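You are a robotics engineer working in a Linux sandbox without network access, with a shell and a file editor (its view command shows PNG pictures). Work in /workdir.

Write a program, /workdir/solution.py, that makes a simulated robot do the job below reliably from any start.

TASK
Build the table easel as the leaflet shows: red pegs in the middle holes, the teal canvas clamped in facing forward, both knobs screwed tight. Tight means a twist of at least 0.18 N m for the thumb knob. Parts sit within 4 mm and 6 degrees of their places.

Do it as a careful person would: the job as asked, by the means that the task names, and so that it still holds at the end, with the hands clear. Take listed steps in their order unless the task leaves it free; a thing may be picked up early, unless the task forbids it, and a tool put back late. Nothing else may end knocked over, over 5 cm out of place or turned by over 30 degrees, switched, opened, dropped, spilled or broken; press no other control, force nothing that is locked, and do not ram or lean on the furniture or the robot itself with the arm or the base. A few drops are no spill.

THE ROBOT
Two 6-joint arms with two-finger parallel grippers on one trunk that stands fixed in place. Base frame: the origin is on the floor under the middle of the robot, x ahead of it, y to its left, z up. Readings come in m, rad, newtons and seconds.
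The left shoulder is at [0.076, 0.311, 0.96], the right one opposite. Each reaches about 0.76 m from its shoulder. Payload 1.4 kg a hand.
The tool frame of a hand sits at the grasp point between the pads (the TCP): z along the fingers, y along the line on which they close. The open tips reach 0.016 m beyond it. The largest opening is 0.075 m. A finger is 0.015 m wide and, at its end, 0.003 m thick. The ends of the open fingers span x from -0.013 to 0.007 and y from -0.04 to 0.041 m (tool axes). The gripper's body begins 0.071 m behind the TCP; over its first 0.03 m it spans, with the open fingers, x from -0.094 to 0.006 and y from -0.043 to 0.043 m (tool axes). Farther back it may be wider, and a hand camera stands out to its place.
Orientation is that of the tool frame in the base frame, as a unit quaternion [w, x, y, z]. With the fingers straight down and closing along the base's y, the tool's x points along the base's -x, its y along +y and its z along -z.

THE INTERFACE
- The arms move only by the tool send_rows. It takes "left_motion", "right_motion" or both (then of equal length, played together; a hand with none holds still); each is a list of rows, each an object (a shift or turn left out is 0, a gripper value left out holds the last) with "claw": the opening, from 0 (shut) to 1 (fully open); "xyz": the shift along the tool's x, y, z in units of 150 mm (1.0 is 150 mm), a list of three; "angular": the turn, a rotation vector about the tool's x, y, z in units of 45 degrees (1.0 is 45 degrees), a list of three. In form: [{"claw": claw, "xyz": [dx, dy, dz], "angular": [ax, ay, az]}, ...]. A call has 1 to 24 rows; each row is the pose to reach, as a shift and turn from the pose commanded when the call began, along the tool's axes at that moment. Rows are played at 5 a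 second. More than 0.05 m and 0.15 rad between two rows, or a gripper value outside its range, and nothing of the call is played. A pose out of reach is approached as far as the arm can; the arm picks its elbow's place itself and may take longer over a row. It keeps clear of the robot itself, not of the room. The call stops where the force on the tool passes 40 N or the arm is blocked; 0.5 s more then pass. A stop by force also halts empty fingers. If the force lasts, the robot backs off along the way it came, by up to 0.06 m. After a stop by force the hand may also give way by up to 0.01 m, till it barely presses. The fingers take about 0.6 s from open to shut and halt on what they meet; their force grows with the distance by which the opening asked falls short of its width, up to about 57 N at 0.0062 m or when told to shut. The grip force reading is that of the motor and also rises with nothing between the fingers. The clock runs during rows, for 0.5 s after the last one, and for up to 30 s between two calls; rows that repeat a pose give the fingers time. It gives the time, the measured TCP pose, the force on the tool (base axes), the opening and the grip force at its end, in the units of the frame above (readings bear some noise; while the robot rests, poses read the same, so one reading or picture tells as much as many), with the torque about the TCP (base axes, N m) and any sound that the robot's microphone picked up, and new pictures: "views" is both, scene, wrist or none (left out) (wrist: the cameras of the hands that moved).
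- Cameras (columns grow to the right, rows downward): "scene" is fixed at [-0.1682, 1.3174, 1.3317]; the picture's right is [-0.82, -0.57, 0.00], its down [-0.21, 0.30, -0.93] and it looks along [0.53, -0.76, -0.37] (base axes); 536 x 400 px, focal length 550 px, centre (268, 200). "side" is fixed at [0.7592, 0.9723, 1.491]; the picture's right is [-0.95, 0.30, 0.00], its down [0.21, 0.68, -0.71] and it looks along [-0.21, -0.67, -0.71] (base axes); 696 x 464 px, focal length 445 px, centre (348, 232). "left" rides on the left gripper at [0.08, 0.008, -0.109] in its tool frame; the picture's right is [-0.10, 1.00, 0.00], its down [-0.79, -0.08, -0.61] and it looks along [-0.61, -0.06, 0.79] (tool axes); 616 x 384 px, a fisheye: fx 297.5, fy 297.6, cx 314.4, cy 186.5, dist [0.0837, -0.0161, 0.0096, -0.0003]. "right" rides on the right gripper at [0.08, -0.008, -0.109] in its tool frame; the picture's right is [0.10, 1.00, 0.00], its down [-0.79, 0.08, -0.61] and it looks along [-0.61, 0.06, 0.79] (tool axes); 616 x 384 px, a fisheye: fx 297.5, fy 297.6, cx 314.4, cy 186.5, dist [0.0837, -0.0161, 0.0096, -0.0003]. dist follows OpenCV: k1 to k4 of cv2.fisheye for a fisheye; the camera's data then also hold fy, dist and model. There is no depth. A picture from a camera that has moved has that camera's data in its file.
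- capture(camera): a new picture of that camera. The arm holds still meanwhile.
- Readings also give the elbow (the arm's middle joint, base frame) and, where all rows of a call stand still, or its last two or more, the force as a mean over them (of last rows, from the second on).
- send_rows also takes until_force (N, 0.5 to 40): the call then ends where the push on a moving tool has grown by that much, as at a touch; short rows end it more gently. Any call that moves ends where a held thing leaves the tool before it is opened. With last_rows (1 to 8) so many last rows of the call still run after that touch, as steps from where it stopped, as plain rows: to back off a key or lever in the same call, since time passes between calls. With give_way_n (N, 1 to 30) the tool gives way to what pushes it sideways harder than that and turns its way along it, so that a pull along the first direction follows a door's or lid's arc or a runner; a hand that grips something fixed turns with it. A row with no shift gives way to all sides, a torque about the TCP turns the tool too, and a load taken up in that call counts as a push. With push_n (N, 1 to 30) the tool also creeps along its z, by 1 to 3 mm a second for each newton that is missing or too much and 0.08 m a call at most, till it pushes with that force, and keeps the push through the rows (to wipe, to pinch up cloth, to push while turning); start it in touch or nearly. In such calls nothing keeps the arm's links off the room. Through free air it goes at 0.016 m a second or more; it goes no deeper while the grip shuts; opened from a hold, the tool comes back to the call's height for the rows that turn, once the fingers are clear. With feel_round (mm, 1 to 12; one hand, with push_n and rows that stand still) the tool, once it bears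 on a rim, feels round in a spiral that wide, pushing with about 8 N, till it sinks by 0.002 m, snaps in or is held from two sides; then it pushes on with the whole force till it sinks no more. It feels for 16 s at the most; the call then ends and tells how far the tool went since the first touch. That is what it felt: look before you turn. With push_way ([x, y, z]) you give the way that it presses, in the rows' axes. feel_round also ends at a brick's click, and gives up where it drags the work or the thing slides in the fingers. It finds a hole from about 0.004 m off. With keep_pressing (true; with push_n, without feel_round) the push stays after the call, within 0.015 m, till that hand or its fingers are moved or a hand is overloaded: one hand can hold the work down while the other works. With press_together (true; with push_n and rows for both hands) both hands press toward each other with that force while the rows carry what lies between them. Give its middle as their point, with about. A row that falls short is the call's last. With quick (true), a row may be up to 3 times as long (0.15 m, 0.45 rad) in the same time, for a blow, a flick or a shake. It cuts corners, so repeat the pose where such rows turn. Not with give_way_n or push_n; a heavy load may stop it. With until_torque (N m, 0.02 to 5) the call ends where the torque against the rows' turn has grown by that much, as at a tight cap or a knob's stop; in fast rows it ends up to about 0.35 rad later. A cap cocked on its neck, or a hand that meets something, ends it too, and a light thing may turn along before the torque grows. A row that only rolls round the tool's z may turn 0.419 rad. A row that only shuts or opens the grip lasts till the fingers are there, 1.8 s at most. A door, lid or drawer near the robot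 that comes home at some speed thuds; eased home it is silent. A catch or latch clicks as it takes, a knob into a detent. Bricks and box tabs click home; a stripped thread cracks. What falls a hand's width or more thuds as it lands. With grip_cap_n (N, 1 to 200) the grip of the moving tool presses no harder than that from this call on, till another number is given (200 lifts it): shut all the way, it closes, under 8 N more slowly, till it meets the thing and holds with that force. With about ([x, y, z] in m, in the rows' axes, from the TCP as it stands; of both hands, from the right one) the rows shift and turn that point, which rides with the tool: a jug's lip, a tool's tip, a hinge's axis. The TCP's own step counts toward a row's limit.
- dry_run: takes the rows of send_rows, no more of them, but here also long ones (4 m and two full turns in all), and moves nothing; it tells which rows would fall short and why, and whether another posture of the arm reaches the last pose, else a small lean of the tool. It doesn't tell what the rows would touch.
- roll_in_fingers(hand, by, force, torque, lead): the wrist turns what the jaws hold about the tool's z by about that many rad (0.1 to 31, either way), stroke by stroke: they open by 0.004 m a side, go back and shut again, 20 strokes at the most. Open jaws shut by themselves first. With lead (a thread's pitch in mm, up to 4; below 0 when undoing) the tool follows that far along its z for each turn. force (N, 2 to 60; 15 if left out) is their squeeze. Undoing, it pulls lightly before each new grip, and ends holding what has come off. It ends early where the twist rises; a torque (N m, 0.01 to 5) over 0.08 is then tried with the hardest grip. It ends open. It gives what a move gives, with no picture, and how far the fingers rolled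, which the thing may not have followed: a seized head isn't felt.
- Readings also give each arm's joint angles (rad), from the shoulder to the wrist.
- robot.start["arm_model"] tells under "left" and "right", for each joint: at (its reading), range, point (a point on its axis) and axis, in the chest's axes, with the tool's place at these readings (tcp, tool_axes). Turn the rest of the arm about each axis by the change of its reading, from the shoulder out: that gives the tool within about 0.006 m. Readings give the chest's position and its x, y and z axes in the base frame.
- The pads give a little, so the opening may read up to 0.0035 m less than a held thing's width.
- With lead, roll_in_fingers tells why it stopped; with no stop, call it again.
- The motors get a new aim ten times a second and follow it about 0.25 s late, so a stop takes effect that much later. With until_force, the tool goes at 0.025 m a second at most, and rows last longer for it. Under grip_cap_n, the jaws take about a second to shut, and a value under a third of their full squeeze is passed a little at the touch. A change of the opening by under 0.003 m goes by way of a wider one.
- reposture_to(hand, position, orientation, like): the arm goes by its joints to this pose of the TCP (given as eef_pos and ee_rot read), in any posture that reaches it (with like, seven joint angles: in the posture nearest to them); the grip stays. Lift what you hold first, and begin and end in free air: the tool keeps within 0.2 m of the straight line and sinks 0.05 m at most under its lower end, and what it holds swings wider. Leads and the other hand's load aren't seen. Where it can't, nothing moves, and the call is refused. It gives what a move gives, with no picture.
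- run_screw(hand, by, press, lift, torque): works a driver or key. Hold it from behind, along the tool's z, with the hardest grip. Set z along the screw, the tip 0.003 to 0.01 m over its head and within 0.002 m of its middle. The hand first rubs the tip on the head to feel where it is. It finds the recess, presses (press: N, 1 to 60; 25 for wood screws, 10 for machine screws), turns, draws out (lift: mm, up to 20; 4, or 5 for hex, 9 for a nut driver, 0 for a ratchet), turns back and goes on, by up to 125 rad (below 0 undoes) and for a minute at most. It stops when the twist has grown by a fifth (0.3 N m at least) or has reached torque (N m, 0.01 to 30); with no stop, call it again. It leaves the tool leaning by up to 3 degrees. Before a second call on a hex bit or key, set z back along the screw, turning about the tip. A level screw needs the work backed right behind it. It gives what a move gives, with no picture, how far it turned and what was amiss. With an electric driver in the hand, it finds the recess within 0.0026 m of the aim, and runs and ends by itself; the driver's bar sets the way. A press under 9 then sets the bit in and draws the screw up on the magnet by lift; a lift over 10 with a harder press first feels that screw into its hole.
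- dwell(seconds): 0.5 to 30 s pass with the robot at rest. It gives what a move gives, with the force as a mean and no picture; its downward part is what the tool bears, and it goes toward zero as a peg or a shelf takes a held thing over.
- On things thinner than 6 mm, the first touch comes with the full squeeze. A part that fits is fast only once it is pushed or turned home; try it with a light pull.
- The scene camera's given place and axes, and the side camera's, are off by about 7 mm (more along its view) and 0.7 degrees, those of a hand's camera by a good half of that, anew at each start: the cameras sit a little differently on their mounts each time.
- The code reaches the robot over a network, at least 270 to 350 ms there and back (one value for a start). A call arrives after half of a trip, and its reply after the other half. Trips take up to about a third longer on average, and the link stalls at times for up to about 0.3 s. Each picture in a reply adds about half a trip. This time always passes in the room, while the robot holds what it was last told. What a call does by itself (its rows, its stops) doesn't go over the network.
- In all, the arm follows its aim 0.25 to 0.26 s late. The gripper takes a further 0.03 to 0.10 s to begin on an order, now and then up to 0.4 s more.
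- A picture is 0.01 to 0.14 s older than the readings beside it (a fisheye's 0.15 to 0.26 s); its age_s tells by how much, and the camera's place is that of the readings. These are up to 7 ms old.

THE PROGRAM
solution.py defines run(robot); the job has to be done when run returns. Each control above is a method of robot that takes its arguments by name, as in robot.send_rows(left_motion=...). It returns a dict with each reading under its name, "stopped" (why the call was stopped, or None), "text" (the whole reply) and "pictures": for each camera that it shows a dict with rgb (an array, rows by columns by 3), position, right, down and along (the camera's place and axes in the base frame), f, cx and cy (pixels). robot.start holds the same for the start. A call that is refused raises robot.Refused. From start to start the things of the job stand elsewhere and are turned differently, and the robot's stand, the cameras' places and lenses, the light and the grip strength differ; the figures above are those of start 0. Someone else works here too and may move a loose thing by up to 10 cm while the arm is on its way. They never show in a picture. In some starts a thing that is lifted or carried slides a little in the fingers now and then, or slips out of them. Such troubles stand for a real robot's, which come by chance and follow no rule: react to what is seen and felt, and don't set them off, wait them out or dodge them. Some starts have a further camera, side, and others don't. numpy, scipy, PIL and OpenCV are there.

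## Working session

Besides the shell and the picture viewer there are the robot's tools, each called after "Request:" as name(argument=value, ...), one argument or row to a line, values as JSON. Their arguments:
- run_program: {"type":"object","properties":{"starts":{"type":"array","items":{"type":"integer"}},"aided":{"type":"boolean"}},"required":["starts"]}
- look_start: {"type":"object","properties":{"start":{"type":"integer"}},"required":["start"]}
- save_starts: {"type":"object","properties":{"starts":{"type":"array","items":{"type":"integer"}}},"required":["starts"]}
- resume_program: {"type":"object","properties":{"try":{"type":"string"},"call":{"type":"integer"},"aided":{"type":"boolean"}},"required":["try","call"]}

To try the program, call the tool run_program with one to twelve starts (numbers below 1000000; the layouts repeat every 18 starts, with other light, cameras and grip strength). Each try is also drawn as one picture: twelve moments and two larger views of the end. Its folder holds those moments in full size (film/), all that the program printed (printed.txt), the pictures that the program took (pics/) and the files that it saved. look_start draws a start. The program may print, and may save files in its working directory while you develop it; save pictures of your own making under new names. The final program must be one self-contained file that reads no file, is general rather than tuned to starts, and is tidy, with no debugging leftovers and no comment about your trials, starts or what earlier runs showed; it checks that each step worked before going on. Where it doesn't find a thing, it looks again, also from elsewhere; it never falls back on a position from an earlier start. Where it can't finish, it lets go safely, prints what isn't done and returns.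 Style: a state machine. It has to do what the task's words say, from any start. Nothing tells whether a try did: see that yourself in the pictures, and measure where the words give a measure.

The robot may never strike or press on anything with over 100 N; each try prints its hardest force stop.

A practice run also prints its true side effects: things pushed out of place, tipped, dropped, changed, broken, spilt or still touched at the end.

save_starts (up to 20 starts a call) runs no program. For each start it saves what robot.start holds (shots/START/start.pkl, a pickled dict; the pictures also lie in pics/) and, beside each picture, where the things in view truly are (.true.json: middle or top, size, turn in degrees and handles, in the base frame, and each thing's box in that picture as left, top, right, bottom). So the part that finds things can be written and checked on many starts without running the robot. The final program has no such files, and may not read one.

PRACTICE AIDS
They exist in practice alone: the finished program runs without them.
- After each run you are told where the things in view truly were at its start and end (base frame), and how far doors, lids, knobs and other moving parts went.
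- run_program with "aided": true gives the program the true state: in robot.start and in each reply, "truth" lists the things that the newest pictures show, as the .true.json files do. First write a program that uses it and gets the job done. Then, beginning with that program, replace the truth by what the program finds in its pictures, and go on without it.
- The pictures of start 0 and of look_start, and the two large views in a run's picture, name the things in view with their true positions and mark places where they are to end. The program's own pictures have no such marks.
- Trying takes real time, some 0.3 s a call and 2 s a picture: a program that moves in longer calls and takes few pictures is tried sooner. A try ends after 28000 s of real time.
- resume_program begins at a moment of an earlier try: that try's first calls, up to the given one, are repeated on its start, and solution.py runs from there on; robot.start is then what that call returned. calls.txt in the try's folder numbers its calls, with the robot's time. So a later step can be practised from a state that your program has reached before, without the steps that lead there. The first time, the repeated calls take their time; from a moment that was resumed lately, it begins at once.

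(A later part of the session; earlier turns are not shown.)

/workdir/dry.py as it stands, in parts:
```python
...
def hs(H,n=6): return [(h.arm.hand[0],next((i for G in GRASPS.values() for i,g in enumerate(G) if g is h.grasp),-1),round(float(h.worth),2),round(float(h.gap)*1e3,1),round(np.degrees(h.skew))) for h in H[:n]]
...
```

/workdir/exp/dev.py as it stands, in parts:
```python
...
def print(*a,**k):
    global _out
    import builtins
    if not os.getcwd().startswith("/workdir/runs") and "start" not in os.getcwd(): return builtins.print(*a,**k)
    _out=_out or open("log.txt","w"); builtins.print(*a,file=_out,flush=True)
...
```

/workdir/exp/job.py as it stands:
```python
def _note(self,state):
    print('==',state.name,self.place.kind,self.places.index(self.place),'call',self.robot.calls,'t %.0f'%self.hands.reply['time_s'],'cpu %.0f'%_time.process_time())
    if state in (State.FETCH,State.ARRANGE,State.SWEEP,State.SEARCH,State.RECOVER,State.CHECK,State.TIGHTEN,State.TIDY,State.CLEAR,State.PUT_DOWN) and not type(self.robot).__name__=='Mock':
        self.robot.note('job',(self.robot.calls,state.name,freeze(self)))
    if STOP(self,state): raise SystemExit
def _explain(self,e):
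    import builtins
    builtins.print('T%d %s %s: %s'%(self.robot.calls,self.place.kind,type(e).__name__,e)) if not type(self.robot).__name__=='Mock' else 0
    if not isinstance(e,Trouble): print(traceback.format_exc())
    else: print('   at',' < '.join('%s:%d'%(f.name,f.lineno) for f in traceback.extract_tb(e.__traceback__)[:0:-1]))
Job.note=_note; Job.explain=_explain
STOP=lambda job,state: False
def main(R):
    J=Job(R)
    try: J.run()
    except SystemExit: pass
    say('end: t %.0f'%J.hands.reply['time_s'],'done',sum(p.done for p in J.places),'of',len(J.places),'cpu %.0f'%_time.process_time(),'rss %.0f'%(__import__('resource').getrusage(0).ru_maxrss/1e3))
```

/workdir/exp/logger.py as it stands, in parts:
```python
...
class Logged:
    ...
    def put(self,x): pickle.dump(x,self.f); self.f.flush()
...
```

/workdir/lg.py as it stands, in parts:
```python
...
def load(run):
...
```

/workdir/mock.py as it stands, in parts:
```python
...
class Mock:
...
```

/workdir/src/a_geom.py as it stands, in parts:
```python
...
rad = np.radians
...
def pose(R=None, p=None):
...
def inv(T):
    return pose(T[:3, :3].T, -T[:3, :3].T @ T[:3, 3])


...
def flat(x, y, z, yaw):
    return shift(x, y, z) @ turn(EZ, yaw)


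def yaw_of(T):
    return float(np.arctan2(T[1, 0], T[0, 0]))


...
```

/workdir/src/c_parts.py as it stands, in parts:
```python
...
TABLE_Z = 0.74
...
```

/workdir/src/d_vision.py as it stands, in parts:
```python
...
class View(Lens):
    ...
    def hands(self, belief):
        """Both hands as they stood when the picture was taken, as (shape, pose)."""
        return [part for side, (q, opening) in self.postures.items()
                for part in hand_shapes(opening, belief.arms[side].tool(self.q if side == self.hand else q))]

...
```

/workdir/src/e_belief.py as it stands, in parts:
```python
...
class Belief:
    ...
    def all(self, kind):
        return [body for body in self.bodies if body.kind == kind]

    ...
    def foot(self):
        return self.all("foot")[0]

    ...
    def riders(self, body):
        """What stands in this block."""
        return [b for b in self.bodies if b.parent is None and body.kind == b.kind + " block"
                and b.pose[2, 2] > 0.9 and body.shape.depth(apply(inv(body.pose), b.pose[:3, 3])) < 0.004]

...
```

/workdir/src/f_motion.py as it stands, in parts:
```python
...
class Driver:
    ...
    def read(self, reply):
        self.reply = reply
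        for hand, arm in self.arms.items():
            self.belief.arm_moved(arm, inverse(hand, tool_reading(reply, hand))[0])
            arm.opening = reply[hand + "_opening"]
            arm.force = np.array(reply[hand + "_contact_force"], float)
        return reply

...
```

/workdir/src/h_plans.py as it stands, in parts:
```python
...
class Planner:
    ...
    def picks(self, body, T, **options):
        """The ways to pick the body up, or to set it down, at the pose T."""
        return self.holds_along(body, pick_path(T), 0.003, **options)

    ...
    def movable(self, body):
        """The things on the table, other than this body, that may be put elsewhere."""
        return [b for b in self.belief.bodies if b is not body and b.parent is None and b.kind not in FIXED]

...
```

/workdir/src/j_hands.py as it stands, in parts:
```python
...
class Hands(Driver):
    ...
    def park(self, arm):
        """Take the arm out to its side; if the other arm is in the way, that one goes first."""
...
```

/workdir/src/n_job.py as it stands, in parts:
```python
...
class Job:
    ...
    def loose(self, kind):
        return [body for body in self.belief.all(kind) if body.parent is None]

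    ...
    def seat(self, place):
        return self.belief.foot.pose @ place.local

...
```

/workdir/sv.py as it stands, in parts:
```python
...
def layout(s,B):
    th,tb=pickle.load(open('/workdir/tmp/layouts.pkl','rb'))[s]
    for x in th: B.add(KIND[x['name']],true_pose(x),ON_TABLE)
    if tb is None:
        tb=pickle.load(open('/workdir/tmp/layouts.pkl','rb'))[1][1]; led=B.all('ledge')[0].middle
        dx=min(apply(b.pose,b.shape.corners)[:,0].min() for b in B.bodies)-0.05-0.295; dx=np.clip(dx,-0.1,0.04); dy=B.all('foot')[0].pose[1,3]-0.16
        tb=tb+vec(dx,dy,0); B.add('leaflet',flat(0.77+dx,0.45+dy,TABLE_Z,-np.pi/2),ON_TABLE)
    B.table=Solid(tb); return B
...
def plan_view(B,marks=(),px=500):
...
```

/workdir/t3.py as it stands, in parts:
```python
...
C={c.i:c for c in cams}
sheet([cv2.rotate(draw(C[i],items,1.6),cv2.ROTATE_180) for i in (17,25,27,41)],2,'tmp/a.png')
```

```bash
cd /workdir && find runs -name '*.pkl' -size +100k | xargs ls -la | awk '{print $5,$9}' | tail -30; ls shots | head -30 | tr '\n' ' '; ls shots/0 shots/4; ls -la old; cat dry.py mock.py lg.py f.sh; diff -rq src old/src13
```

```text
317947 runs/018_start33/ck_cal.pkl
5163472 runs/018_start33/log.pkl
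396321 runs/019_start0/ck_cal.pkl
19405363 runs/019_start0/log.pkl
389902 runs/019_start11/ck_cal.pkl
19410506 runs/019_start11/log.pkl
399553 runs/019_start16/ck_cal.pkl
19528657 runs/019_start16/log.pkl
393232 runs/019_start17/ck_cal.pkl
18550572 runs/019_start17/log.pkl
396320 runs/019_start25/ck_cal.pkl
19851992 runs/019_start25/log.pkl
409349 runs/019_start32/ck_cal.pkl
17311280 runs/019_start32/log.pkl
389563 runs/019_start6/ck_cal.pkl
19665079 runs/019_start6/log.pkl
393087 runs/019_start9/ck_cal.pkl
17304361 runs/019_start9/log.pkl
14914794 runs/020_start100/log.pkl
30594659 runs/020_start101/log.pkl
36550650 runs/020_start103/log.pkl
30860899 runs/020_start104/log.pkl
21706743 runs/020_start106/log.pkl
16483228 runs/020_start107/log.pkl
30387313 runs/020_start90/log.pkl
13724661 runs/020_start91/log.pkl
13776391 runs/020_start96/log.pkl
26427761 runs/020_start97/log.pkl
39197944 runs/020_start99/log.pkl
14645137 runs/022_start118/log.pkl
0 1 10 11 12 13 14 15 16 17 2 3 4 5 6 7 8 9 shots/0:
pics
start.pkl

shots/4:
pics
start.pkl
total 40
drwxr-xr-x 10 agent agent 4096 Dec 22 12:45 .
drwxr-xr-x 10 agent agent 4096 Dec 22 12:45 ..
drwxr-xr-x  2 agent agent 4096 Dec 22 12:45 src10
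drwxr-xr-x  2 agent agent 4096 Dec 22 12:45 src11
drwxr-xr-x  2 agent agent 4096 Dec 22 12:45 src12
drwxr-xr-x  2 agent agent 4096 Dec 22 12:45 src13
drwxr-xr-x  2 agent agent 4096 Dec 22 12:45 src6
drwxr-xr-x  2 agent agent 4096 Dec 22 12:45 src7
drwxr-xr-x  2 agent agent 4096 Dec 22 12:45 src8
drwxr-xr-x  2 agent agent 4096 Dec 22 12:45 src9
# dry run of the whole job on true layouts, with a kinematic robot and perfect sight
exec(open('/workdir/sv.py').read().replace('exec(open("/workdir/dev.py").read())',open('/workdir/mock.py').read()))
exec(open('/workdir/exp/job.py').read())
import sys,types
Mock.mock=1
class OK: quality=1.0; lines=50
def look(self,arm,needed=None):
    self.views[arm]=types.SimpleNamespace(q=arm.q)
    if needed: needed.missed=0
    return OK
give=lambda arm,Q,*a: 0*np.array(Q)
Hands.look=look
_close=Hands.close_on
def close_on(self,body,arm,tool,width,skew=0.0):
    self.robot.width=lambda h:width-0.001; _close(self,body,arm,tool,width,skew); self.robot.width=lambda h:0.0
Hands.close_on=close_on
_tk=Screwing.turn_knob
def turn_knob(self,depth,speed):
    a,_=_tk(self,depth,speed); return (0.1,True) if depth<0.0002 and self.body.parent is self.foot else (a,False)
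Screwing.turn_knob=turn_knob
_adv=Screwing.advance
Screwing.advance=lambda self,goal,*a:_adv(self,max(goal,0.004),*a)
def dry(s,until=None):
    global STOP
    st=pickle.load(open('/workdir/shots/0/start.pkl','rb')); R=Mock(st); R.width=lambda h:0.0; J=Job(R); B=J.belief; layout(s,B)
    J.count['surveyed']=1
    Job.survey=lambda s:State.CHOOSE
    for a in J.arms.values(): J.hands.park(a)
    def STOP(j,st):
        if st in (State.FETCH,State.TIDY) and not j.count['saved',j.place,st]:
            j.count['saved',j.place,st]=1; r=j.robot; j.robot=j.hands.robot=None
            open('/workdir/tmp/job%d_%s%d.pkl'%(s,st.name[0],j.places.index(j.place)),'wb').write(freeze((j,r.T,r.open))); j.robot=j.hands.robot=r
        return until(j,st) if until else j.count['troubles',j.place]>4 or j.count['steps',j.place]>45
    try: J.run()
    except SystemExit: pass
    return J
def back(name):
    global STOP
    st=pickle.load(open('/workdir/shots/0/start.pkl','rb')); R=Mock(st); R.width=lambda h:0.0
    J,R.T,R.open=thaw(open('/workdir/tmp/job%s.pkl'%name,'rb').read()); J.robot=J.hands.robot=R; return J
def go_on(J,until,state=None):
    global STOP
    STOP=until; Job.survey=lambda s:state or State.CHOOSE
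    try: J.run()
    except SystemExit: pass
np.set_printoptions(precision=1,suppress=True,linewidth=200,formatter={'float':lambda x:'%6.1f'%x})
def hs(H,n=6): return [(h.arm.hand[0],next((i for G in GRASPS.values() for i,g in enumerate(G) if g is h.grasp),-1),round(float(h.worth),2),round(float(h.gap)*1e3,1),round(np.degrees(h.skew))) for h in H[:n]]
if __name__=='__main__':
    np.set_printoptions(precision=1,suppress=True,linewidth=200,formatter={'float':lambda x:'%6.1f'%x})
    for s in map(int,sys.argv[1:]):
        _p=print; f=open('/workdir/tmp/dry%d.txt'%s,'w'); import builtins
        print=lambda *a,**k: builtins.print(*a,file=f,flush=True)
        t=_time.process_time(); J=dry(s); print=_p
        L=open('/workdir/tmp/dry%d.txt'%s).read().splitlines()
        cnt=lambda w:sum(l.startswith(w) for l in L)
        print(s,'cpu %.0f robot %.0f'%(_time.process_time()-t,J.robot.t),'push',cnt('  push '),'slide',cnt('  slide'),'clear',cnt('  clear'),'take',cnt('  take'),'troubles',cnt('Trouble'),L[-1],flush=True)
# a kinematic stand-in for the robot: catches crashes of the code, shows planning failures
exec(open("/workdir/dev.py").read())
import time as _time
class Mock:
    class Refused(Exception): pass
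    def __init__(s,start):
        s.start=start; s.calls=0; s.T={h:tool_reading(start,h) for h in HANDS}; s.open={h:0.0749 for h in HANDS}; s.t=0; s.last={}; s.texts=['','']; s.width=lambda h:0.02
    def reply(s):
        r={'stopped':None,'text':'','time_s':s.t,'truth':[]}
        for h in HANDS:
            q=Rotation.from_matrix(s.T[h][:3,:3]).as_quat(); r.update({h+'_eef_pos':s.T[h][:3,3],h+'_ee_rot':[q[3],*q[:3]],h+'_opening':s.open[h],h+'_contact_force':[0,0,0],h+'_wrist_torque':[0,0,0]})
        s.last=r; s.calls+=1; return r
    def send_rows(s,**kw):
        h=[k for k in kw if 'motion' in k][0][:-7]; rows=kw[h+'_motion']; last=np.eye(4); assert 0<len(rows)<=24
        for row in rows:
            T=pose(rotation(np.array(row['angular'])*np.pi/4),np.array(row['xyz'])*0.15); d,a=apart(last,T); assert d<0.05 and a<0.15,(d,a); last=T
        s.T[h]=s.T[h]@last; s.t+=0.2*len(rows)+0.9
        if 'claw' in row: s.open[h]=row['claw']*0.0749 if row['claw']>0 else s.width(h)
        return s.reply()
    def reposture_to(s,hand,position,orientation): return s.reply()
    def roll_in_fingers(s,**k): return s.reply()
    def capture(s,camera): s.t+=0.4; return s.reply()
    def note(s,*a): pass
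DROOP=np.zeros(6); WEIGHT={}
_route=Room.route
def route(s,a,b,r,p):
    t=_time.process_time(); w=_route(s,a,b,r,p); t=_time.process_time()-t
    if t>1.0 or w is None: print('   route',w and len(w),'%.1f s'%t,s.gaps([a,b])*1e3)
    return w
Room.route=route
import pickle, cv2, numpy as np, glob, sys
def load(run):
    if isinstance(run,int) or run.isdigit(): run=glob.glob('/workdir/runs/%03d_*'%int(run))[0]
    if '/' not in run: run='/workdir/runs/'+run
    f=open(run+'/log.pkl','rb'); log=[]
    while True:
        try: x=pickle.load(f)
        except Exception: break
        log+=x if isinstance(x,list) else [x]
    return log
def img(p): return cv2.imdecode(np.frombuffer(p['png'],np.uint8),1)
def pics(log):
    out=[]
    for i,(n,kw,r) in enumerate(log):
        if isinstance(r,dict) and 'pictures' in r:
            for c,p in r['pictures'].items(): out.append((i,c,p))
    return out
def sheet(ims,cols,out,size=None):
    if size: ims=[cv2.resize(i,size,interpolation=cv2.INTER_CUBIC) for i in ims]
    ims=list(ims)
    while len(ims)%cols: ims.append(np.zeros_like(ims[0]))
    cv2.imwrite(out,np.vstack([np.hstack(ims[i:i+cols]) for i in range(0,len(ims),cols)]))
sys.path.insert(0,'/workdir/src')
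from a_geom import *
def meas(r,h):
    q=r[h+'_ee_rot']; return pose(Rotation.from_quat([*q[1:],q[0]]).as_matrix(),r[h+'_eef_pos'])
def commands(log):
    cmd={h:meas(log[0][2],h) for h in HANDS}
    for i,(n,kw,r) in enumerate(log):
        if isinstance(r,str): continue
        if n=='reposture_to':
            h=kw['hand'];q=kw['orientation'];cmd[h]=pose(Rotation.from_quat([*q[1:],q[0]]).as_matrix(),kw['position'])
        elif n=='send_rows':
            h=[k for k in kw if 'motion' in k][0][:-7]; row=kw[h+'_motion'][-1]
            cmd[h]=cmd[h]@pose(rotation(np.array(row.get('angular',[0,0,0]))*np.pi/4),np.array(row.get('xyz',[0,0,0]))*0.15)
        else: continue
        yield i,h,cmd[h],r
np.set_printoptions(precision=1,suppress=True,linewidth=200,formatter={'float':lambda x:'%6.1f'%x})
def plot(series,w=220,h=220,title=''):
    im=np.full((h,w,3),255,np.uint8)
    X=np.concatenate([np.asarray(s[0],float) for s in series]);Y=np.concatenate([np.asarray(s[1],float) for s in series])
    x0,x1,y0,y1=X.min(),X.max()+1e-9,Y.min(),Y.max()+1e-9
    cols=[(200,0,0),(0,0,220),(0,150,0),(0,0,0),(200,0,200),(0,160,200)]
    for k,(x,y) in enumerate(series):
        p=np.c_[10+(np.asarray(x)-x0)/(x1-x0)*(w-20),h-10-(np.asarray(y)-y0)/(y1-y0)*(h-30)].astype(np.int32)
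        cv2.polylines(im,[p],False,cols[k%6],1,cv2.LINE_AA)
        for q in p: cv2.circle(im,tuple(map(int,q)),1,cols[k%6],-1)
    cv2.putText(im,'%s y %.1f..%.1f'%(title,y0,y1),(2,12),0,0.4,(0,0,0))
    cv2.rectangle(im,(0,0),(w-1,h-1),(180,180,180))
    return im

def joints_from_reading(hand, reading):
    q, s = np.array(reading, float), SIDE[hand]
    return vec(-s * q[0], q[1], q[3], q[4], s * (q[5] - np.pi / 2), s * q[6])
#!/bin/bash
grep -v "^ adv\|^seen\|^lined\|^ in\|  slid \|opening\|grip miss\|in hand\|turned\|^released\|entered\|== CHOOSE\|misplacement\|== CHECK\|  look \|cand \|teal\|^ ring" $@
Files src/c_parts.py and old/src13/c_parts.py differ
Files src/g_survey.py and old/src13/g_survey.py differ
Files src/h_plans.py and old/src13/h_plans.py differ
Files src/k_fitting.py and old/src13/k_fitting.py differ
Files src/n_job.py and old/src13/n_job.py differ
```

```bash
cd /workdir && ./f.sh runs/023_start130/log.txt | tail -90
```

```text
== ARRANGE ledge 4 call 256 t 633 cpu 178
   way 9 [ 381.0  266.5] -169 0 []
   way 8 [ 366.0  311.5] -159 0 []
   way 7 [ 366.0  356.5] -149 0 []
   way 9 [ 336.0  266.5] -169 0 []
   way 9 [ 351.0  266.5] -149 0 []
   way 9 [ 366.0  401.5] -149 0 []
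   way 8 [ 351.0  251.5] -119 2 ['clamp']
== CLEAR ledge 4 call 256 t 633 cpu 195
  clear clamp [ 451.9  531.6  740.0]
== FETCH ledge 4 call 275 t 716 cpu 205
  fetch ledge -1.00 False
== ARRANGE ledge 4 call 275 t 716 cpu 205
   way 7 [ 351.5  206.7] -119 2 []
  slide right 55 4 of 7
  easel at [   5.0   15.4    0.0    0.0    0.0   -5.6]
== FETCH ledge 4 call 295 t 778 cpu 226
  fetch ledge 0.84 False
Trouble while trying to pick up the next part: no hand can bring the ledge to its place
   at unblock:3422 < fetch:3401
== RECOVER ledge 4 call 295 t 778 cpu 227
== FETCH ledge 4 call 295 t 778 cpu 227
  fetch ledge 0.84 False
== ARRANGE ledge 4 call 295 t 778 cpu 227
   way 8 [ 426.2  169.9] -172 2 []
Trouble while trying to slide the easel to where the hands can work on it: no hand can slide the easel that way
   at arrange:3515
== RECOVER ledge 4 call 295 t 778 cpu 244
== FETCH ledge 4 call 295 t 778 cpu 245
  fetch ledge 0.84 False
== ARRANGE ledge 4 call 295 t 778 cpu 245
   way 9 [ 381.2  169.9] 178 0 []
   way 8 [ 426.2  214.9] -172 2 []
Trouble while trying to slide the easel to where the hands can work on it: no hand can slide the easel that way
   at arrange:3515
== RECOVER ledge 4 call 295 t 778 cpu 266
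== FETCH ledge 4 call 295 t 778 cpu 266
  fetch ledge 0.84 False
== ARRANGE ledge 4 call 295 t 778 cpu 267
   way 9 [ 381.2  169.9] 178 0 []
   way 8 [ 381.2  214.9] -172 0 []
   way 9 [ 336.2  184.9] 178 0 []
   way 7 [ 426.2  259.9] -162 2 []
Trouble while trying to slide the easel to where the hands can work on it: no hand can slide the easel that way
   at arrange:3515
== RECOVER ledge 4 call 295 t 778 cpu 288
== FETCH ledge 4 call 295 t 778 cpu 288
  fetch ledge 0.84 False
== ARRANGE ledge 4 call 295 t 778 cpu 288
   way 9 [ 381.2  169.9] 178 0 []
   way 8 [ 381.2  214.9] -172 0 []
   way 9 [ 336.2  184.9] 178 0 []
   way 7 [ 381.2  259.9] -162 0 []
   way 8 [ 336.2  229.9] -172 0 []
   way 7 [ 366.2  304.9] -162 0 []
   way 8 [ 336.2  274.9] -172 0 []
   way 11 [ 471.2  199.9] 178 2 []
Trouble while trying to slide the easel to where the hands can work on it: no hand can slide the easel that way
   at arrange:3515
== RECOVER ledge 4 call 295 t 778 cpu 306
== FETCH ledge 4 call 295 t 778 cpu 306
  fetch ledge 0.84 False
== ARRANGE ledge 4 call 295 t 778 cpu 306
   way 9 [ 381.2  169.9] 178 0 []
   way 8 [ 381.2  214.9] -172 0 []
   way 9 [ 336.2  184.9] 178 0 []
   way 7 [ 381.2  259.9] -162 0 []
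   way 8 [ 336.2  229.9] -172 0 []
   way 7 [ 366.2  304.9] -162 0 []
   way 8 [ 336.2  274.9] -172 0 []
   way 9 [ 411.2  259.9] 178 2 []
Trouble while trying to slide the easel to where the hands can work on it: no hand can slide the easel that way
   at arrange:3515
== RECOVER ledge 4 call 295 t 778 cpu 327
== FETCH ledge 4 call 295 t 778 cpu 327
  fetch ledge 0.84 False
== ARRANGE ledge 4 call 295 t 778 cpu 327
   way 9 [ 381.2  169.9] 178 0 []
   way 8 [ 381.2  214.9] -172 0 []
   way 9 [ 336.2  184.9] 178 0 []
   way 7 [ 381.2  259.9] -162 0 []
   way 8 [ 336.2  229.9] -172 0 []
   way 7 [ 366.2  304.9] -162 0 []
   way 8 [ 336.2  274.9] -172 0 []
   way 10 [ 471.2  154.9] 178 2 []
Trouble while trying to slide the easel to where the hands can work on it: no hand can slide the easel that way
   at arrange:3515
== LEAVE ledge 4 call 295 t 778 cpu 346
Not done: ledge, canvas, clamp, rail, knob, knob, cup, cup
end: t 817 done 4 of 12 cpu 346 rss 322
```

```bash
cd /workdir && ./f.sh runs/023_start130/log.txt | head -75 | cut -c1-220; cat sv.py
```

```text
== SURVEY upright 0 call 0 t 0 cpu 2
== SWEEP upright 0 call 26 t 50 cpu 43
  far [('canvas', array([ 640.7,  160.5,  797.0]))]
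   plan canvas block 1 [11  1] to 629 164 -97 worth 3.90
  take upright 1.47 left 60 skew 0 
== SWEEP upright 0 call 34 t 95 cpu 49
  far [('canvas', array([ 641.0,  160.5,  797.0]))]
   plan canvas block 1 [11  1] to 629 164 -97 worth 3.91
Trouble while trying to push a part to where a hand can take it: the jaws are empty: the upright has slipped out
   at send:1200 < play:1226 < follow:1250 < travel:1262 < go:2262 < make:3054 < sweep:3311
== RECOVER upright 0 call 36 t 104 cpu 54
== SEARCH upright 0 call 36 t 104 cpu 54
   on easel upright 0 0.06 244
   on easel upright 5 0.06 240
   on easel upright 11 0.05 239
   on easel upright 16 0.05 233
   on easel upright 22 0.05 251
   on easel upright 27 0.05 238
   on easel upright 32 0.04 241
   on easel upright 38 0.04 241
  search upright True [ 395.1  505.0  746.9]  [([0.358, 0.444, 0.747], -92.0, 90), ([0.391, 0.503, 0.747], -95.0, 90)]
== SWEEP upright 0 call 47 t 132 cpu 63
  far [('canvas', array([ 640.8,  160.7,  797.0]))]
   plan canvas block 1 [11  1] to 629 164 -97 worth 3.90
  take upright 1.47 left 60 skew 0 
== SWEEP upright 0 call 55 t 152 cpu 66
  far [('canvas', array([ 640.8,  160.7,  797.0]))]
   plan canvas block 1 [11  1] to 629 164 -97 worth 3.90
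  push canvas block left [ -10.0    0.2    0.0] 20 [ 641.2  160.5  753.0] [([0.637, 0.159, 0.753], -91.0, 0)]
  pushed [ 629.1  163.8  753.0] off [   0.0    0.0    0.0    0.0    0.0    0.0] [([0.627, 0.159, 0.753], -97.0, 0)] [  -0.3    0.0    0.2    0.0    0.1    0.4]
== SEARCH upright 0 call 68 t 186 cpu 71
  search canvas block True [ 629.3  162.8  753.0]  [([0.627, 0.159, 0.753], -97.0, 0)]
== SWEEP upright 0 call 77 t 217 cpu 79
  far []
== PUT_DOWN upright 0 call 77 t 217 cpu 81
== FETCH upright 0 call 87 t 246 cpu 84
  fetch upright 0.93 False
  take upright 1.01 left 41 skew 0 
== FIT upright 0 call 95 t 260 cpu 85
== SWEEP upright 1 call 132 t 344 cpu 91
  far []
== FETCH upright 1 call 132 t 344 cpu 93
  fetch upright 0.92 False
  take upright 0.99 left 41 skew 0 
== FIT upright 1 call 142 t 379 cpu 101
== SWEEP peg 2 call 165 t 428 cpu 107
  far []
== FETCH peg 2 call 165 t 428 cpu 107
  fetch peg 0.72 False
  take peg 0.95 right 9 skew 0 
== FIT peg 2 call 176 t 463 cpu 117
== SWEEP peg 3 call 200 t 514 cpu 127
  far []
== FETCH peg 3 call 200 t 514 cpu 127
  fetch peg 0.74 False
  take peg 0.89 right 15 skew 0 [ 485.7 -243.7  747.0]
== FETCH peg 3 call 219 t 561 cpu 132
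  fetch peg 0.74 False
  take peg 1.09 right 9 skew 0 
== FIT peg 3 call 229 t 582 cpu 135
== SWEEP ledge 4 call 256 t 633 cpu 142
  far []
== FETCH ledge 4 call 256 t 633 cpu 142
  fetch ledge -1.00 False
== ARRANGE ledge 4 call 256 t 633 cpu 142
   way 9 [ 381.0  266.5] -169 0 []
   way 9 [ 411.0  296.5] -159 2 []
Trouble while trying to slide the easel to where the hands can work on it: no hand can slide the easel that way
   at arrange:3515
== RECOVER ledge 4 call 256 t 633 cpu 160
== FETCH ledge 4 call 256 t 633 cpu 160
  fetch ledge -1.00 False
== ARRANGE ledge 4 call 256 t 633 cpu 160
   way 9 [ 381.0  266.5] -169 0 []
   way 8 [ 366.0  311.5] -159 0 []
exec(open("/workdir/dev.py").read())
def survey_data(run):
    L=load(run); st=L[0][2]; B=start_belief(st); th={(x['name'],tuple(x['centre'])):x for x in st.get('truth',[])}
    V=[view_of(B,h,st['pictures'][h]) for h in HANDS]
    for name,kw,r in L[1:]:
        if name=='capture':
            h=kw['camera']; V.append(view_of(B,h,r['pictures'][h])); th.update({(x['name'],tuple(x['centre'])):x for x in r.get('truth',[])})
            if len(V)==14: break
        elif name=='send_rows':
            for h in HANDS: B.arms[h].q=inverse(h,meas(r,h))[0]
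    return B,V,list(th.values()),st
RUNS=['018_start%d'%s for s in (19,20,21,22,23,25,26,28,30,31,32,33)]
def compare(B,th):
    F=[true_pose(x) for x in th if KIND[x['name']]=='foot'][0]; A=F@inv(B.all('foot')[0].pose); out=[]
    for x in th:
        k=KIND[x['name']]; T=true_pose(x); m=apply(T,SHAPES[k].middle)
        if not B.all(k): out.append('%s MISSING'%k); continue
        b=min(B.all(k),key=lambda b:norm(apply(A,b.middle)-m)); E=inv(T)@A@b.pose
        ang=np.degrees(np.arccos(np.clip(E[2,2],-1,1)) if k in ROUND else min(norm(rotvec(E@s)) for s in SPINS[k]))
        d=norm(apply(A,b.middle)-m)*1e3
        out.append('%s %.0f/%.0f%s'%(k[:3],d,ang,' <<<<' if d>10 or ang>10 else ''))
    return ' '.join(out)
import pickle
def layout(s,B):
    th,tb=pickle.load(open('/workdir/tmp/layouts.pkl','rb'))[s]
    for x in th: B.add(KIND[x['name']],true_pose(x),ON_TABLE)
    if tb is None:
        tb=pickle.load(open('/workdir/tmp/layouts.pkl','rb'))[1][1]; led=B.all('ledge')[0].middle
        dx=min(apply(b.pose,b.shape.corners)[:,0].min() for b in B.bodies)-0.05-0.295; dx=np.clip(dx,-0.1,0.04); dy=B.all('foot')[0].pose[1,3]-0.16
        tb=tb+vec(dx,dy,0); B.add('leaflet',flat(0.77+dx,0.45+dy,TABLE_Z,-np.pi/2),ON_TABLE)
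    B.table=Solid(tb); return B
def blank():
    return start_belief(pickle.load(open('/workdir/shots/0/start.pkl','rb')))
def plan_view(B,marks=(),px=500):
    im=np.full((int(0.85*px),int(1.5*px),3),255,np.uint8); f=lambda P:np.round(np.c_[(0.95-P[:,1])*px,(0.98-P[:,0])*px]).astype(np.int32)
    cv2.fillConvexPoly(im,cv2.convexHull(f(B.table.corners)),(200,230,200))
    col={'peg':(0,0,255),'knob':(0,0,0),'cup':(150,150,150),'canvas':(150,150,0),'clamp':(60,60,140),'leaflet':(220,220,220),'peg block':(40,80,120),'canvas block':(40,80,120)}
    for b in sorted(B.bodies,key=lambda b:b.middle[2]):
        for s in b.shape.solids: cv2.fillConvexPoly(im,cv2.convexHull(f(apply(b.pose,s.corners))),col.get(b.kind,(80,170,230)))
    for h in HANDS: cv2.circle(im,tuple(f(arm_base(h)[None])[0].tolist()),int(0.69*px),(255,0,0),1)
    for b,t in marks: p=tuple(f(b.middle[None])[0].tolist()); cv2.circle(im,p,16,(255,0,255),2); cv2.putText(im,t,(p[0]+16,p[1]),0,0.5,(255,0,255))
    return im
```

```bash
cd /workdir && export OMP_NUM_THREADS=1 OPENBLAS_NUM_THREADS=1 && cat > tmp/r130.py <<'E'
exec(open('dry.py').read().split("if __name__")[0])
def setup(s,done,foot=None,moves={}):
    st=pickle.load(open('/workdir/shots/0/start.pkl','rb')); R=Mock(st); R.width=lambda h:0.0; J=Job(R); B=J.belief; layout(s,B)
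    for b in B.bodies: b.home=b.pose
    J.count['surveyed']=1
    for a in J.arms.values(): J.hands.park(a)
    if foot: B.foot.local=flat(foot[0],foot[1],TABLE_Z,rad(foot[2]))
    for k,(x,y,a) in moves.items():
        b=B.all(k)[0]; M=flat(x,y,TABLE_Z,rad(a))@inv(flat(*b.pose[:2,3],TABLE_Z,yaw_of(b.pose)))
        for c in [b]+B.riders(b): c.local=M@c.local
    for p in J.places[:done]:
        b=J.loose(p.kind)[0]; B.put(b,B.foot,J.seat(p),np.zeros(6)); p.body=b; p.done=True
    J.place=J.places[done]
    return J
if __name__=='__main__':
    J=setup(4,4,None,{'canvas block':(0.629,0.163,-97)}); B=J.belief
    print([(b.kind,(b.middle*1e3).round(),round(np.degrees(yaw_of(b.pose)))) for b in B.bodies])
    a=plan_view(B)
    J=setup(4,4,(0.396,0.185,-102),{'canvas block':(0.629,0.163,-97),'clamp':(0.452,0.532,0)}); B=J.belief
    cv2.imwrite('tmp/a.png',np.vstack([a,plan_view(B)]))
    P=J.planner; foot=B.foot
    for x in (.366,.381,.396,.411):
        for y in (.155,.17,.185,.2):
            foot.local=flat(x,y,TABLE_Z,rad(-102)); print(x,y,hs(P.picks(foot,foot.pose)),hs(P.picks(foot,foot.pose,ignored=P.movable(foot))))
E
PYTHONPATH=$PYTHONPATH:/workdir python3 tmp/r130.py
```

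```text
[('foot', array([ 361.0,  294.0,  769.0]), -89), ('upright', array([ 367.0,  344.0,  888.0]), -89), ('peg', array([ 349.0,  344.0,  827.0]), -89), ('cup', array([ 665.0,    0.0,  754.0]), 77), ('upright', array([ 369.0,  244.0,  888.0]), -89), ('cup', array([ 370.0,   19.0,  754.0]), -110), ('ledge', array([ 416.0,  681.0,  750.0]), -115), ('canvas', array([ 629.0,  163.0,  797.0]), -97), ('clamp', array([ 434.0,  114.0,  748.0]), -9), ('rail', array([ 266.0,  -23.0,  746.0]), 84), ('knob', array([ 516.0,   29.0,  750.0]), -47), ('knob', array([ 366.0,  -92.0,  750.0]), -59), ('peg block', array([ 462.0, -125.0,  753.0]), -90), ('canvas block', array([ 629.0,  163.0,  753.0]), -97), ('peg', array([ 350.0,  244.0,  827.0]), -89), ('leaflet', array([ 619.0,  530.0,  872.0]), -91)]
0.366 0.155 [('r', 20, 0.89, 6.5, 0), ('l', 9, 0.72, 6.5, 0), ('r', 57, 0.37, 4.4, 0)] [('r', 10, 0.94, 7.0, 0), ('r', 20, 0.89, 6.5, 0), ('l', 9, 0.72, 6.5, 0), ('r', 57, 0.49, 7.0, 0)]
0.366 0.17 [('r', 20, 0.89, 6.5, 0), ('l', 9, 0.67, 6.5, 0), ('r', 57, 0.54, 7.0, 0)] [('r', 10, 0.94, 7.0, 0), ('r', 20, 0.89, 6.5, 0), ('l', 9, 0.67, 6.5, 0), ('r', 57, 0.54, 7.0, 0)]
0.366 0.185 [('l', 9, 0.6, 6.5, 0), ('r', 57, 0.57, 7.0, 0)] [('r', 10, 0.94, 7.0, 0), ('r', 20, 0.89, 6.5, 0), ('l', 9, 0.6, 6.5, 0), ('r', 57, 0.57, 7.0, 0)]
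0.366 0.2 [('r', 10, 0.76, 3.7, 0), ('r', 57, 0.6, 7.0, 0), ('l', 9, 0.5, 6.5, 0)] [('r', 10, 0.93, 7.0, 0), ('r', 20, 0.89, 6.5, 0), ('r', 57, 0.6, 7.0, 0), ('l', 9, 0.5, 6.5, 0)]
0.381 0.155 [('r', 10, 0.94, 7.0, 0), ('r', 20, 0.89, 6.5, 0), ('l', 32, 0.76, 4.5, 0), ('l', 9, 0.72, 6.5, 0), ('r', 55, 0.61, 4.7, 0), ('r', 57, 0.31, 4.8, 0)] [('r', 10, 0.94, 7.0, 0), ('r', 20, 0.89, 6.5, 0), ('l', 32, 0.76, 4.5, 0), ('r', 55, 0.72, 7.0, 0), ('l', 9, 0.72, 6.5, 0), ('r', 57, 0.37, 5.8, 0)]
0.381 0.17 [('r', 10, 0.93, 7.0, 0), ('r', 20, 0.89, 6.5, 0), ('l', 32, 0.76, 4.5, 0), ('r', 55, 0.74, 7.0, 0), ('l', 9, 0.67, 6.5, 0), ('r', 57, 0.46, 6.9, 0)] [('r', 10, 0.93, 7.0, 0), ('r', 20, 0.89, 6.5, 0), ('l', 32, 0.76, 4.5, 0), ('r', 55, 0.74, 7.0, 0), ('l', 9, 0.67, 6.5, 0), ('r', 57, 0.46, 6.9, 0)]
0.381 0.185 [('r', 10, 0.93, 7.0, 0), ('r', 20, 0.89, 6.5, 0), ('l', 32, 0.76, 4.5, 0), ('r', 55, 0.75, 7.0, 0), ('l', 9, 0.6, 6.5, 0), ('r', 57, 0.51, 7.0, 0)] [('r', 10, 0.93, 7.0, 0), ('r', 20, 0.89, 6.5, 0), ('l', 32, 0.76, 4.5, 0), ('r', 55, 0.75, 7.0, 0), ('l', 9, 0.6, 6.5, 0), ('r', 57, 0.51, 7.0, 0)]
0.381 0.2 [('r', 10, 0.91, 7.0, 0), ('r', 20, 0.89, 6.5, 0), ('l', 32, 0.76, 4.5, 0), ('r', 55, 0.75, 7.0, 0), ('r', 57, 0.54, 7.0, 0), ('l', 9, 0.5, 6.5, 0)] [('r', 10, 0.91, 7.0, 0), ('r', 20, 0.89, 6.5, 0), ('l', 32, 0.76, 4.5, 0), ('r', 55, 0.75, 7.0, 0), ('r', 57, 0.54, 7.0, 0), ('l', 9, 0.5, 6.5, 0)]
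0.396 0.155 [('r', 10, 0.93, 7.0, 0), ('r', 20, 0.89, 6.5, 0), ('l', 32, 0.77, 4.5, 0), ('l', 9, 0.72, 6.5, 0), ('r', 55, 0.68, 6.2, 0), ('l', 30, 0.52, 6.6, 0)] [('r', 10, 0.93, 7.0, 0), ('r', 20, 0.89, 6.5, 0), ('l', 32, 0.77, 4.5, 0), ('l', 9, 0.72, 6.5, 0), ('r', 55, 0.69, 7.0, 0), ('l', 30, 0.52, 6.6, 0)]
0.396 0.17 [('r', 10, 0.92, 7.0, 0), ('r', 20, 0.89, 6.5, 0), ('l', 32, 0.77, 4.5, 0), ('r', 55, 0.71, 7.0, 0), ('l', 9, 0.67, 6.5, 0), ('l', 30, 0.52, 7.0, 0)] [('r', 10, 0.92, 7.0, 0), ('r', 20, 0.89, 6.5, 0), ('l', 32, 0.77, 4.5, 0), ('r', 55, 0.71, 7.0, 0), ('l', 9, 0.67, 6.5, 0), ('l', 30, 0.52, 7.0, 0)]
0.396 0.185 [('r', 10, 0.91, 7.0, 0), ('r', 20, 0.89, 6.5, 0), ('l', 32, 0.77, 4.5, 0), ('r', 55, 0.72, 7.0, 0), ('l', 9, 0.6, 6.5, 0), ('l', 30, 0.53, 6.6, 0)] [('r', 10, 0.91, 7.0, 0), ('r', 20, 0.89, 6.5, 0), ('l', 32, 0.77, 4.5, 0), ('r', 55, 0.72, 7.0, 0), ('l', 9, 0.6, 6.5, 0), ('l', 30, 0.53, 6.6, 0)]
0.396 0.2 [('r', 20, 0.89, 6.5, 0), ('r', 10, 0.87, 7.0, 0), ('l', 32, 0.77, 4.5, 0), ('r', 55, 0.73, 7.0, 0), ('l', 30, 0.56, 6.6, 0), ('l', 9, 0.51, 6.5, 0)] [('r', 20, 0.89, 6.5, 0), ('r', 10, 0.87, 7.0, 0), ('l', 32, 0.77, 4.5, 0), ('r', 55, 0.73, 7.0, 0), ('l', 30, 0.56, 6.6, 0), ('l', 9, 0.51, 6.5, 0)]
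0.411 0.155 [('r', 10, 0.92, 7.0, 0), ('r', 20, 0.89, 6.5, 0), ('l', 32, 0.77, 4.5, 0), ('l', 30, 0.66, 7.0, 0), ('r', 55, 0.65, 7.0, 0), ('r', 53, 0.62, 4.2, 0)] [('r', 10, 0.92, 7.0, 0), ('r', 20, 0.89, 6.5, 0), ('l', 32, 0.77, 4.5, 0), ('l', 30, 0.66, 7.0, 0), ('r', 55, 0.65, 7.0, 0), ('r', 53, 0.62, 4.2, 0)]
0.411 0.17 [('r', 10, 0.9, 7.0, 0), ('r', 20, 0.89, 6.5, 0), ('l', 32, 0.77, 4.5, 0), ('r', 55, 0.67, 7.0, 0), ('l', 30, 0.66, 7.0, 0), ('r', 53, 0.63, 4.2, 0)] [('r', 10, 0.9, 7.0, 0), ('r', 20, 0.89, 6.5, 0), ('l', 32, 0.77, 4.5, 0), ('r', 55, 0.67, 7.0, 0), ('l', 30, 0.66, 7.0, 0), ('r', 53, 0.63, 4.2, 0)]
0.411 0.185 [('r', 20, 0.88, 6.5, 0), ('r', 10, 0.86, 7.0, 0), ('l', 32, 0.77, 4.5, 0), ('r', 55, 0.69, 7.0, 0), ('l', 30, 0.67, 7.0, 0), ('r', 53, 0.63, 4.2, 0)] [('r', 20, 0.88, 6.5, 0), ('r', 10, 0.86, 7.0, 0), ('l', 32, 0.77, 4.5, 0), ('r', 55, 0.69, 7.0, 0), ('l', 30, 0.67, 7.0, 0), ('r', 53, 0.63, 4.2, 0)]
0.411 0.2 [('r', 20, 0.88, 6.5, 0), ('l', 32, 0.77, 4.5, 0), ('r', 10, 0.75, 7.0, 0), ('r', 55, 0.71, 7.0, 0), ('l', 30, 0.68, 7.0, 0), ('r', 53, 0.64, 4.2, 0)] [('r', 20, 0.88, 6.5, 0), ('l', 32, 0.77, 4.5, 0), ('r', 10, 0.75, 7.0, 0), ('r', 55, 0.71, 7.0, 0), ('l', 30, 0.68, 7.0, 0), ('r', 53, 0.64, 4.2, 0)]
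```

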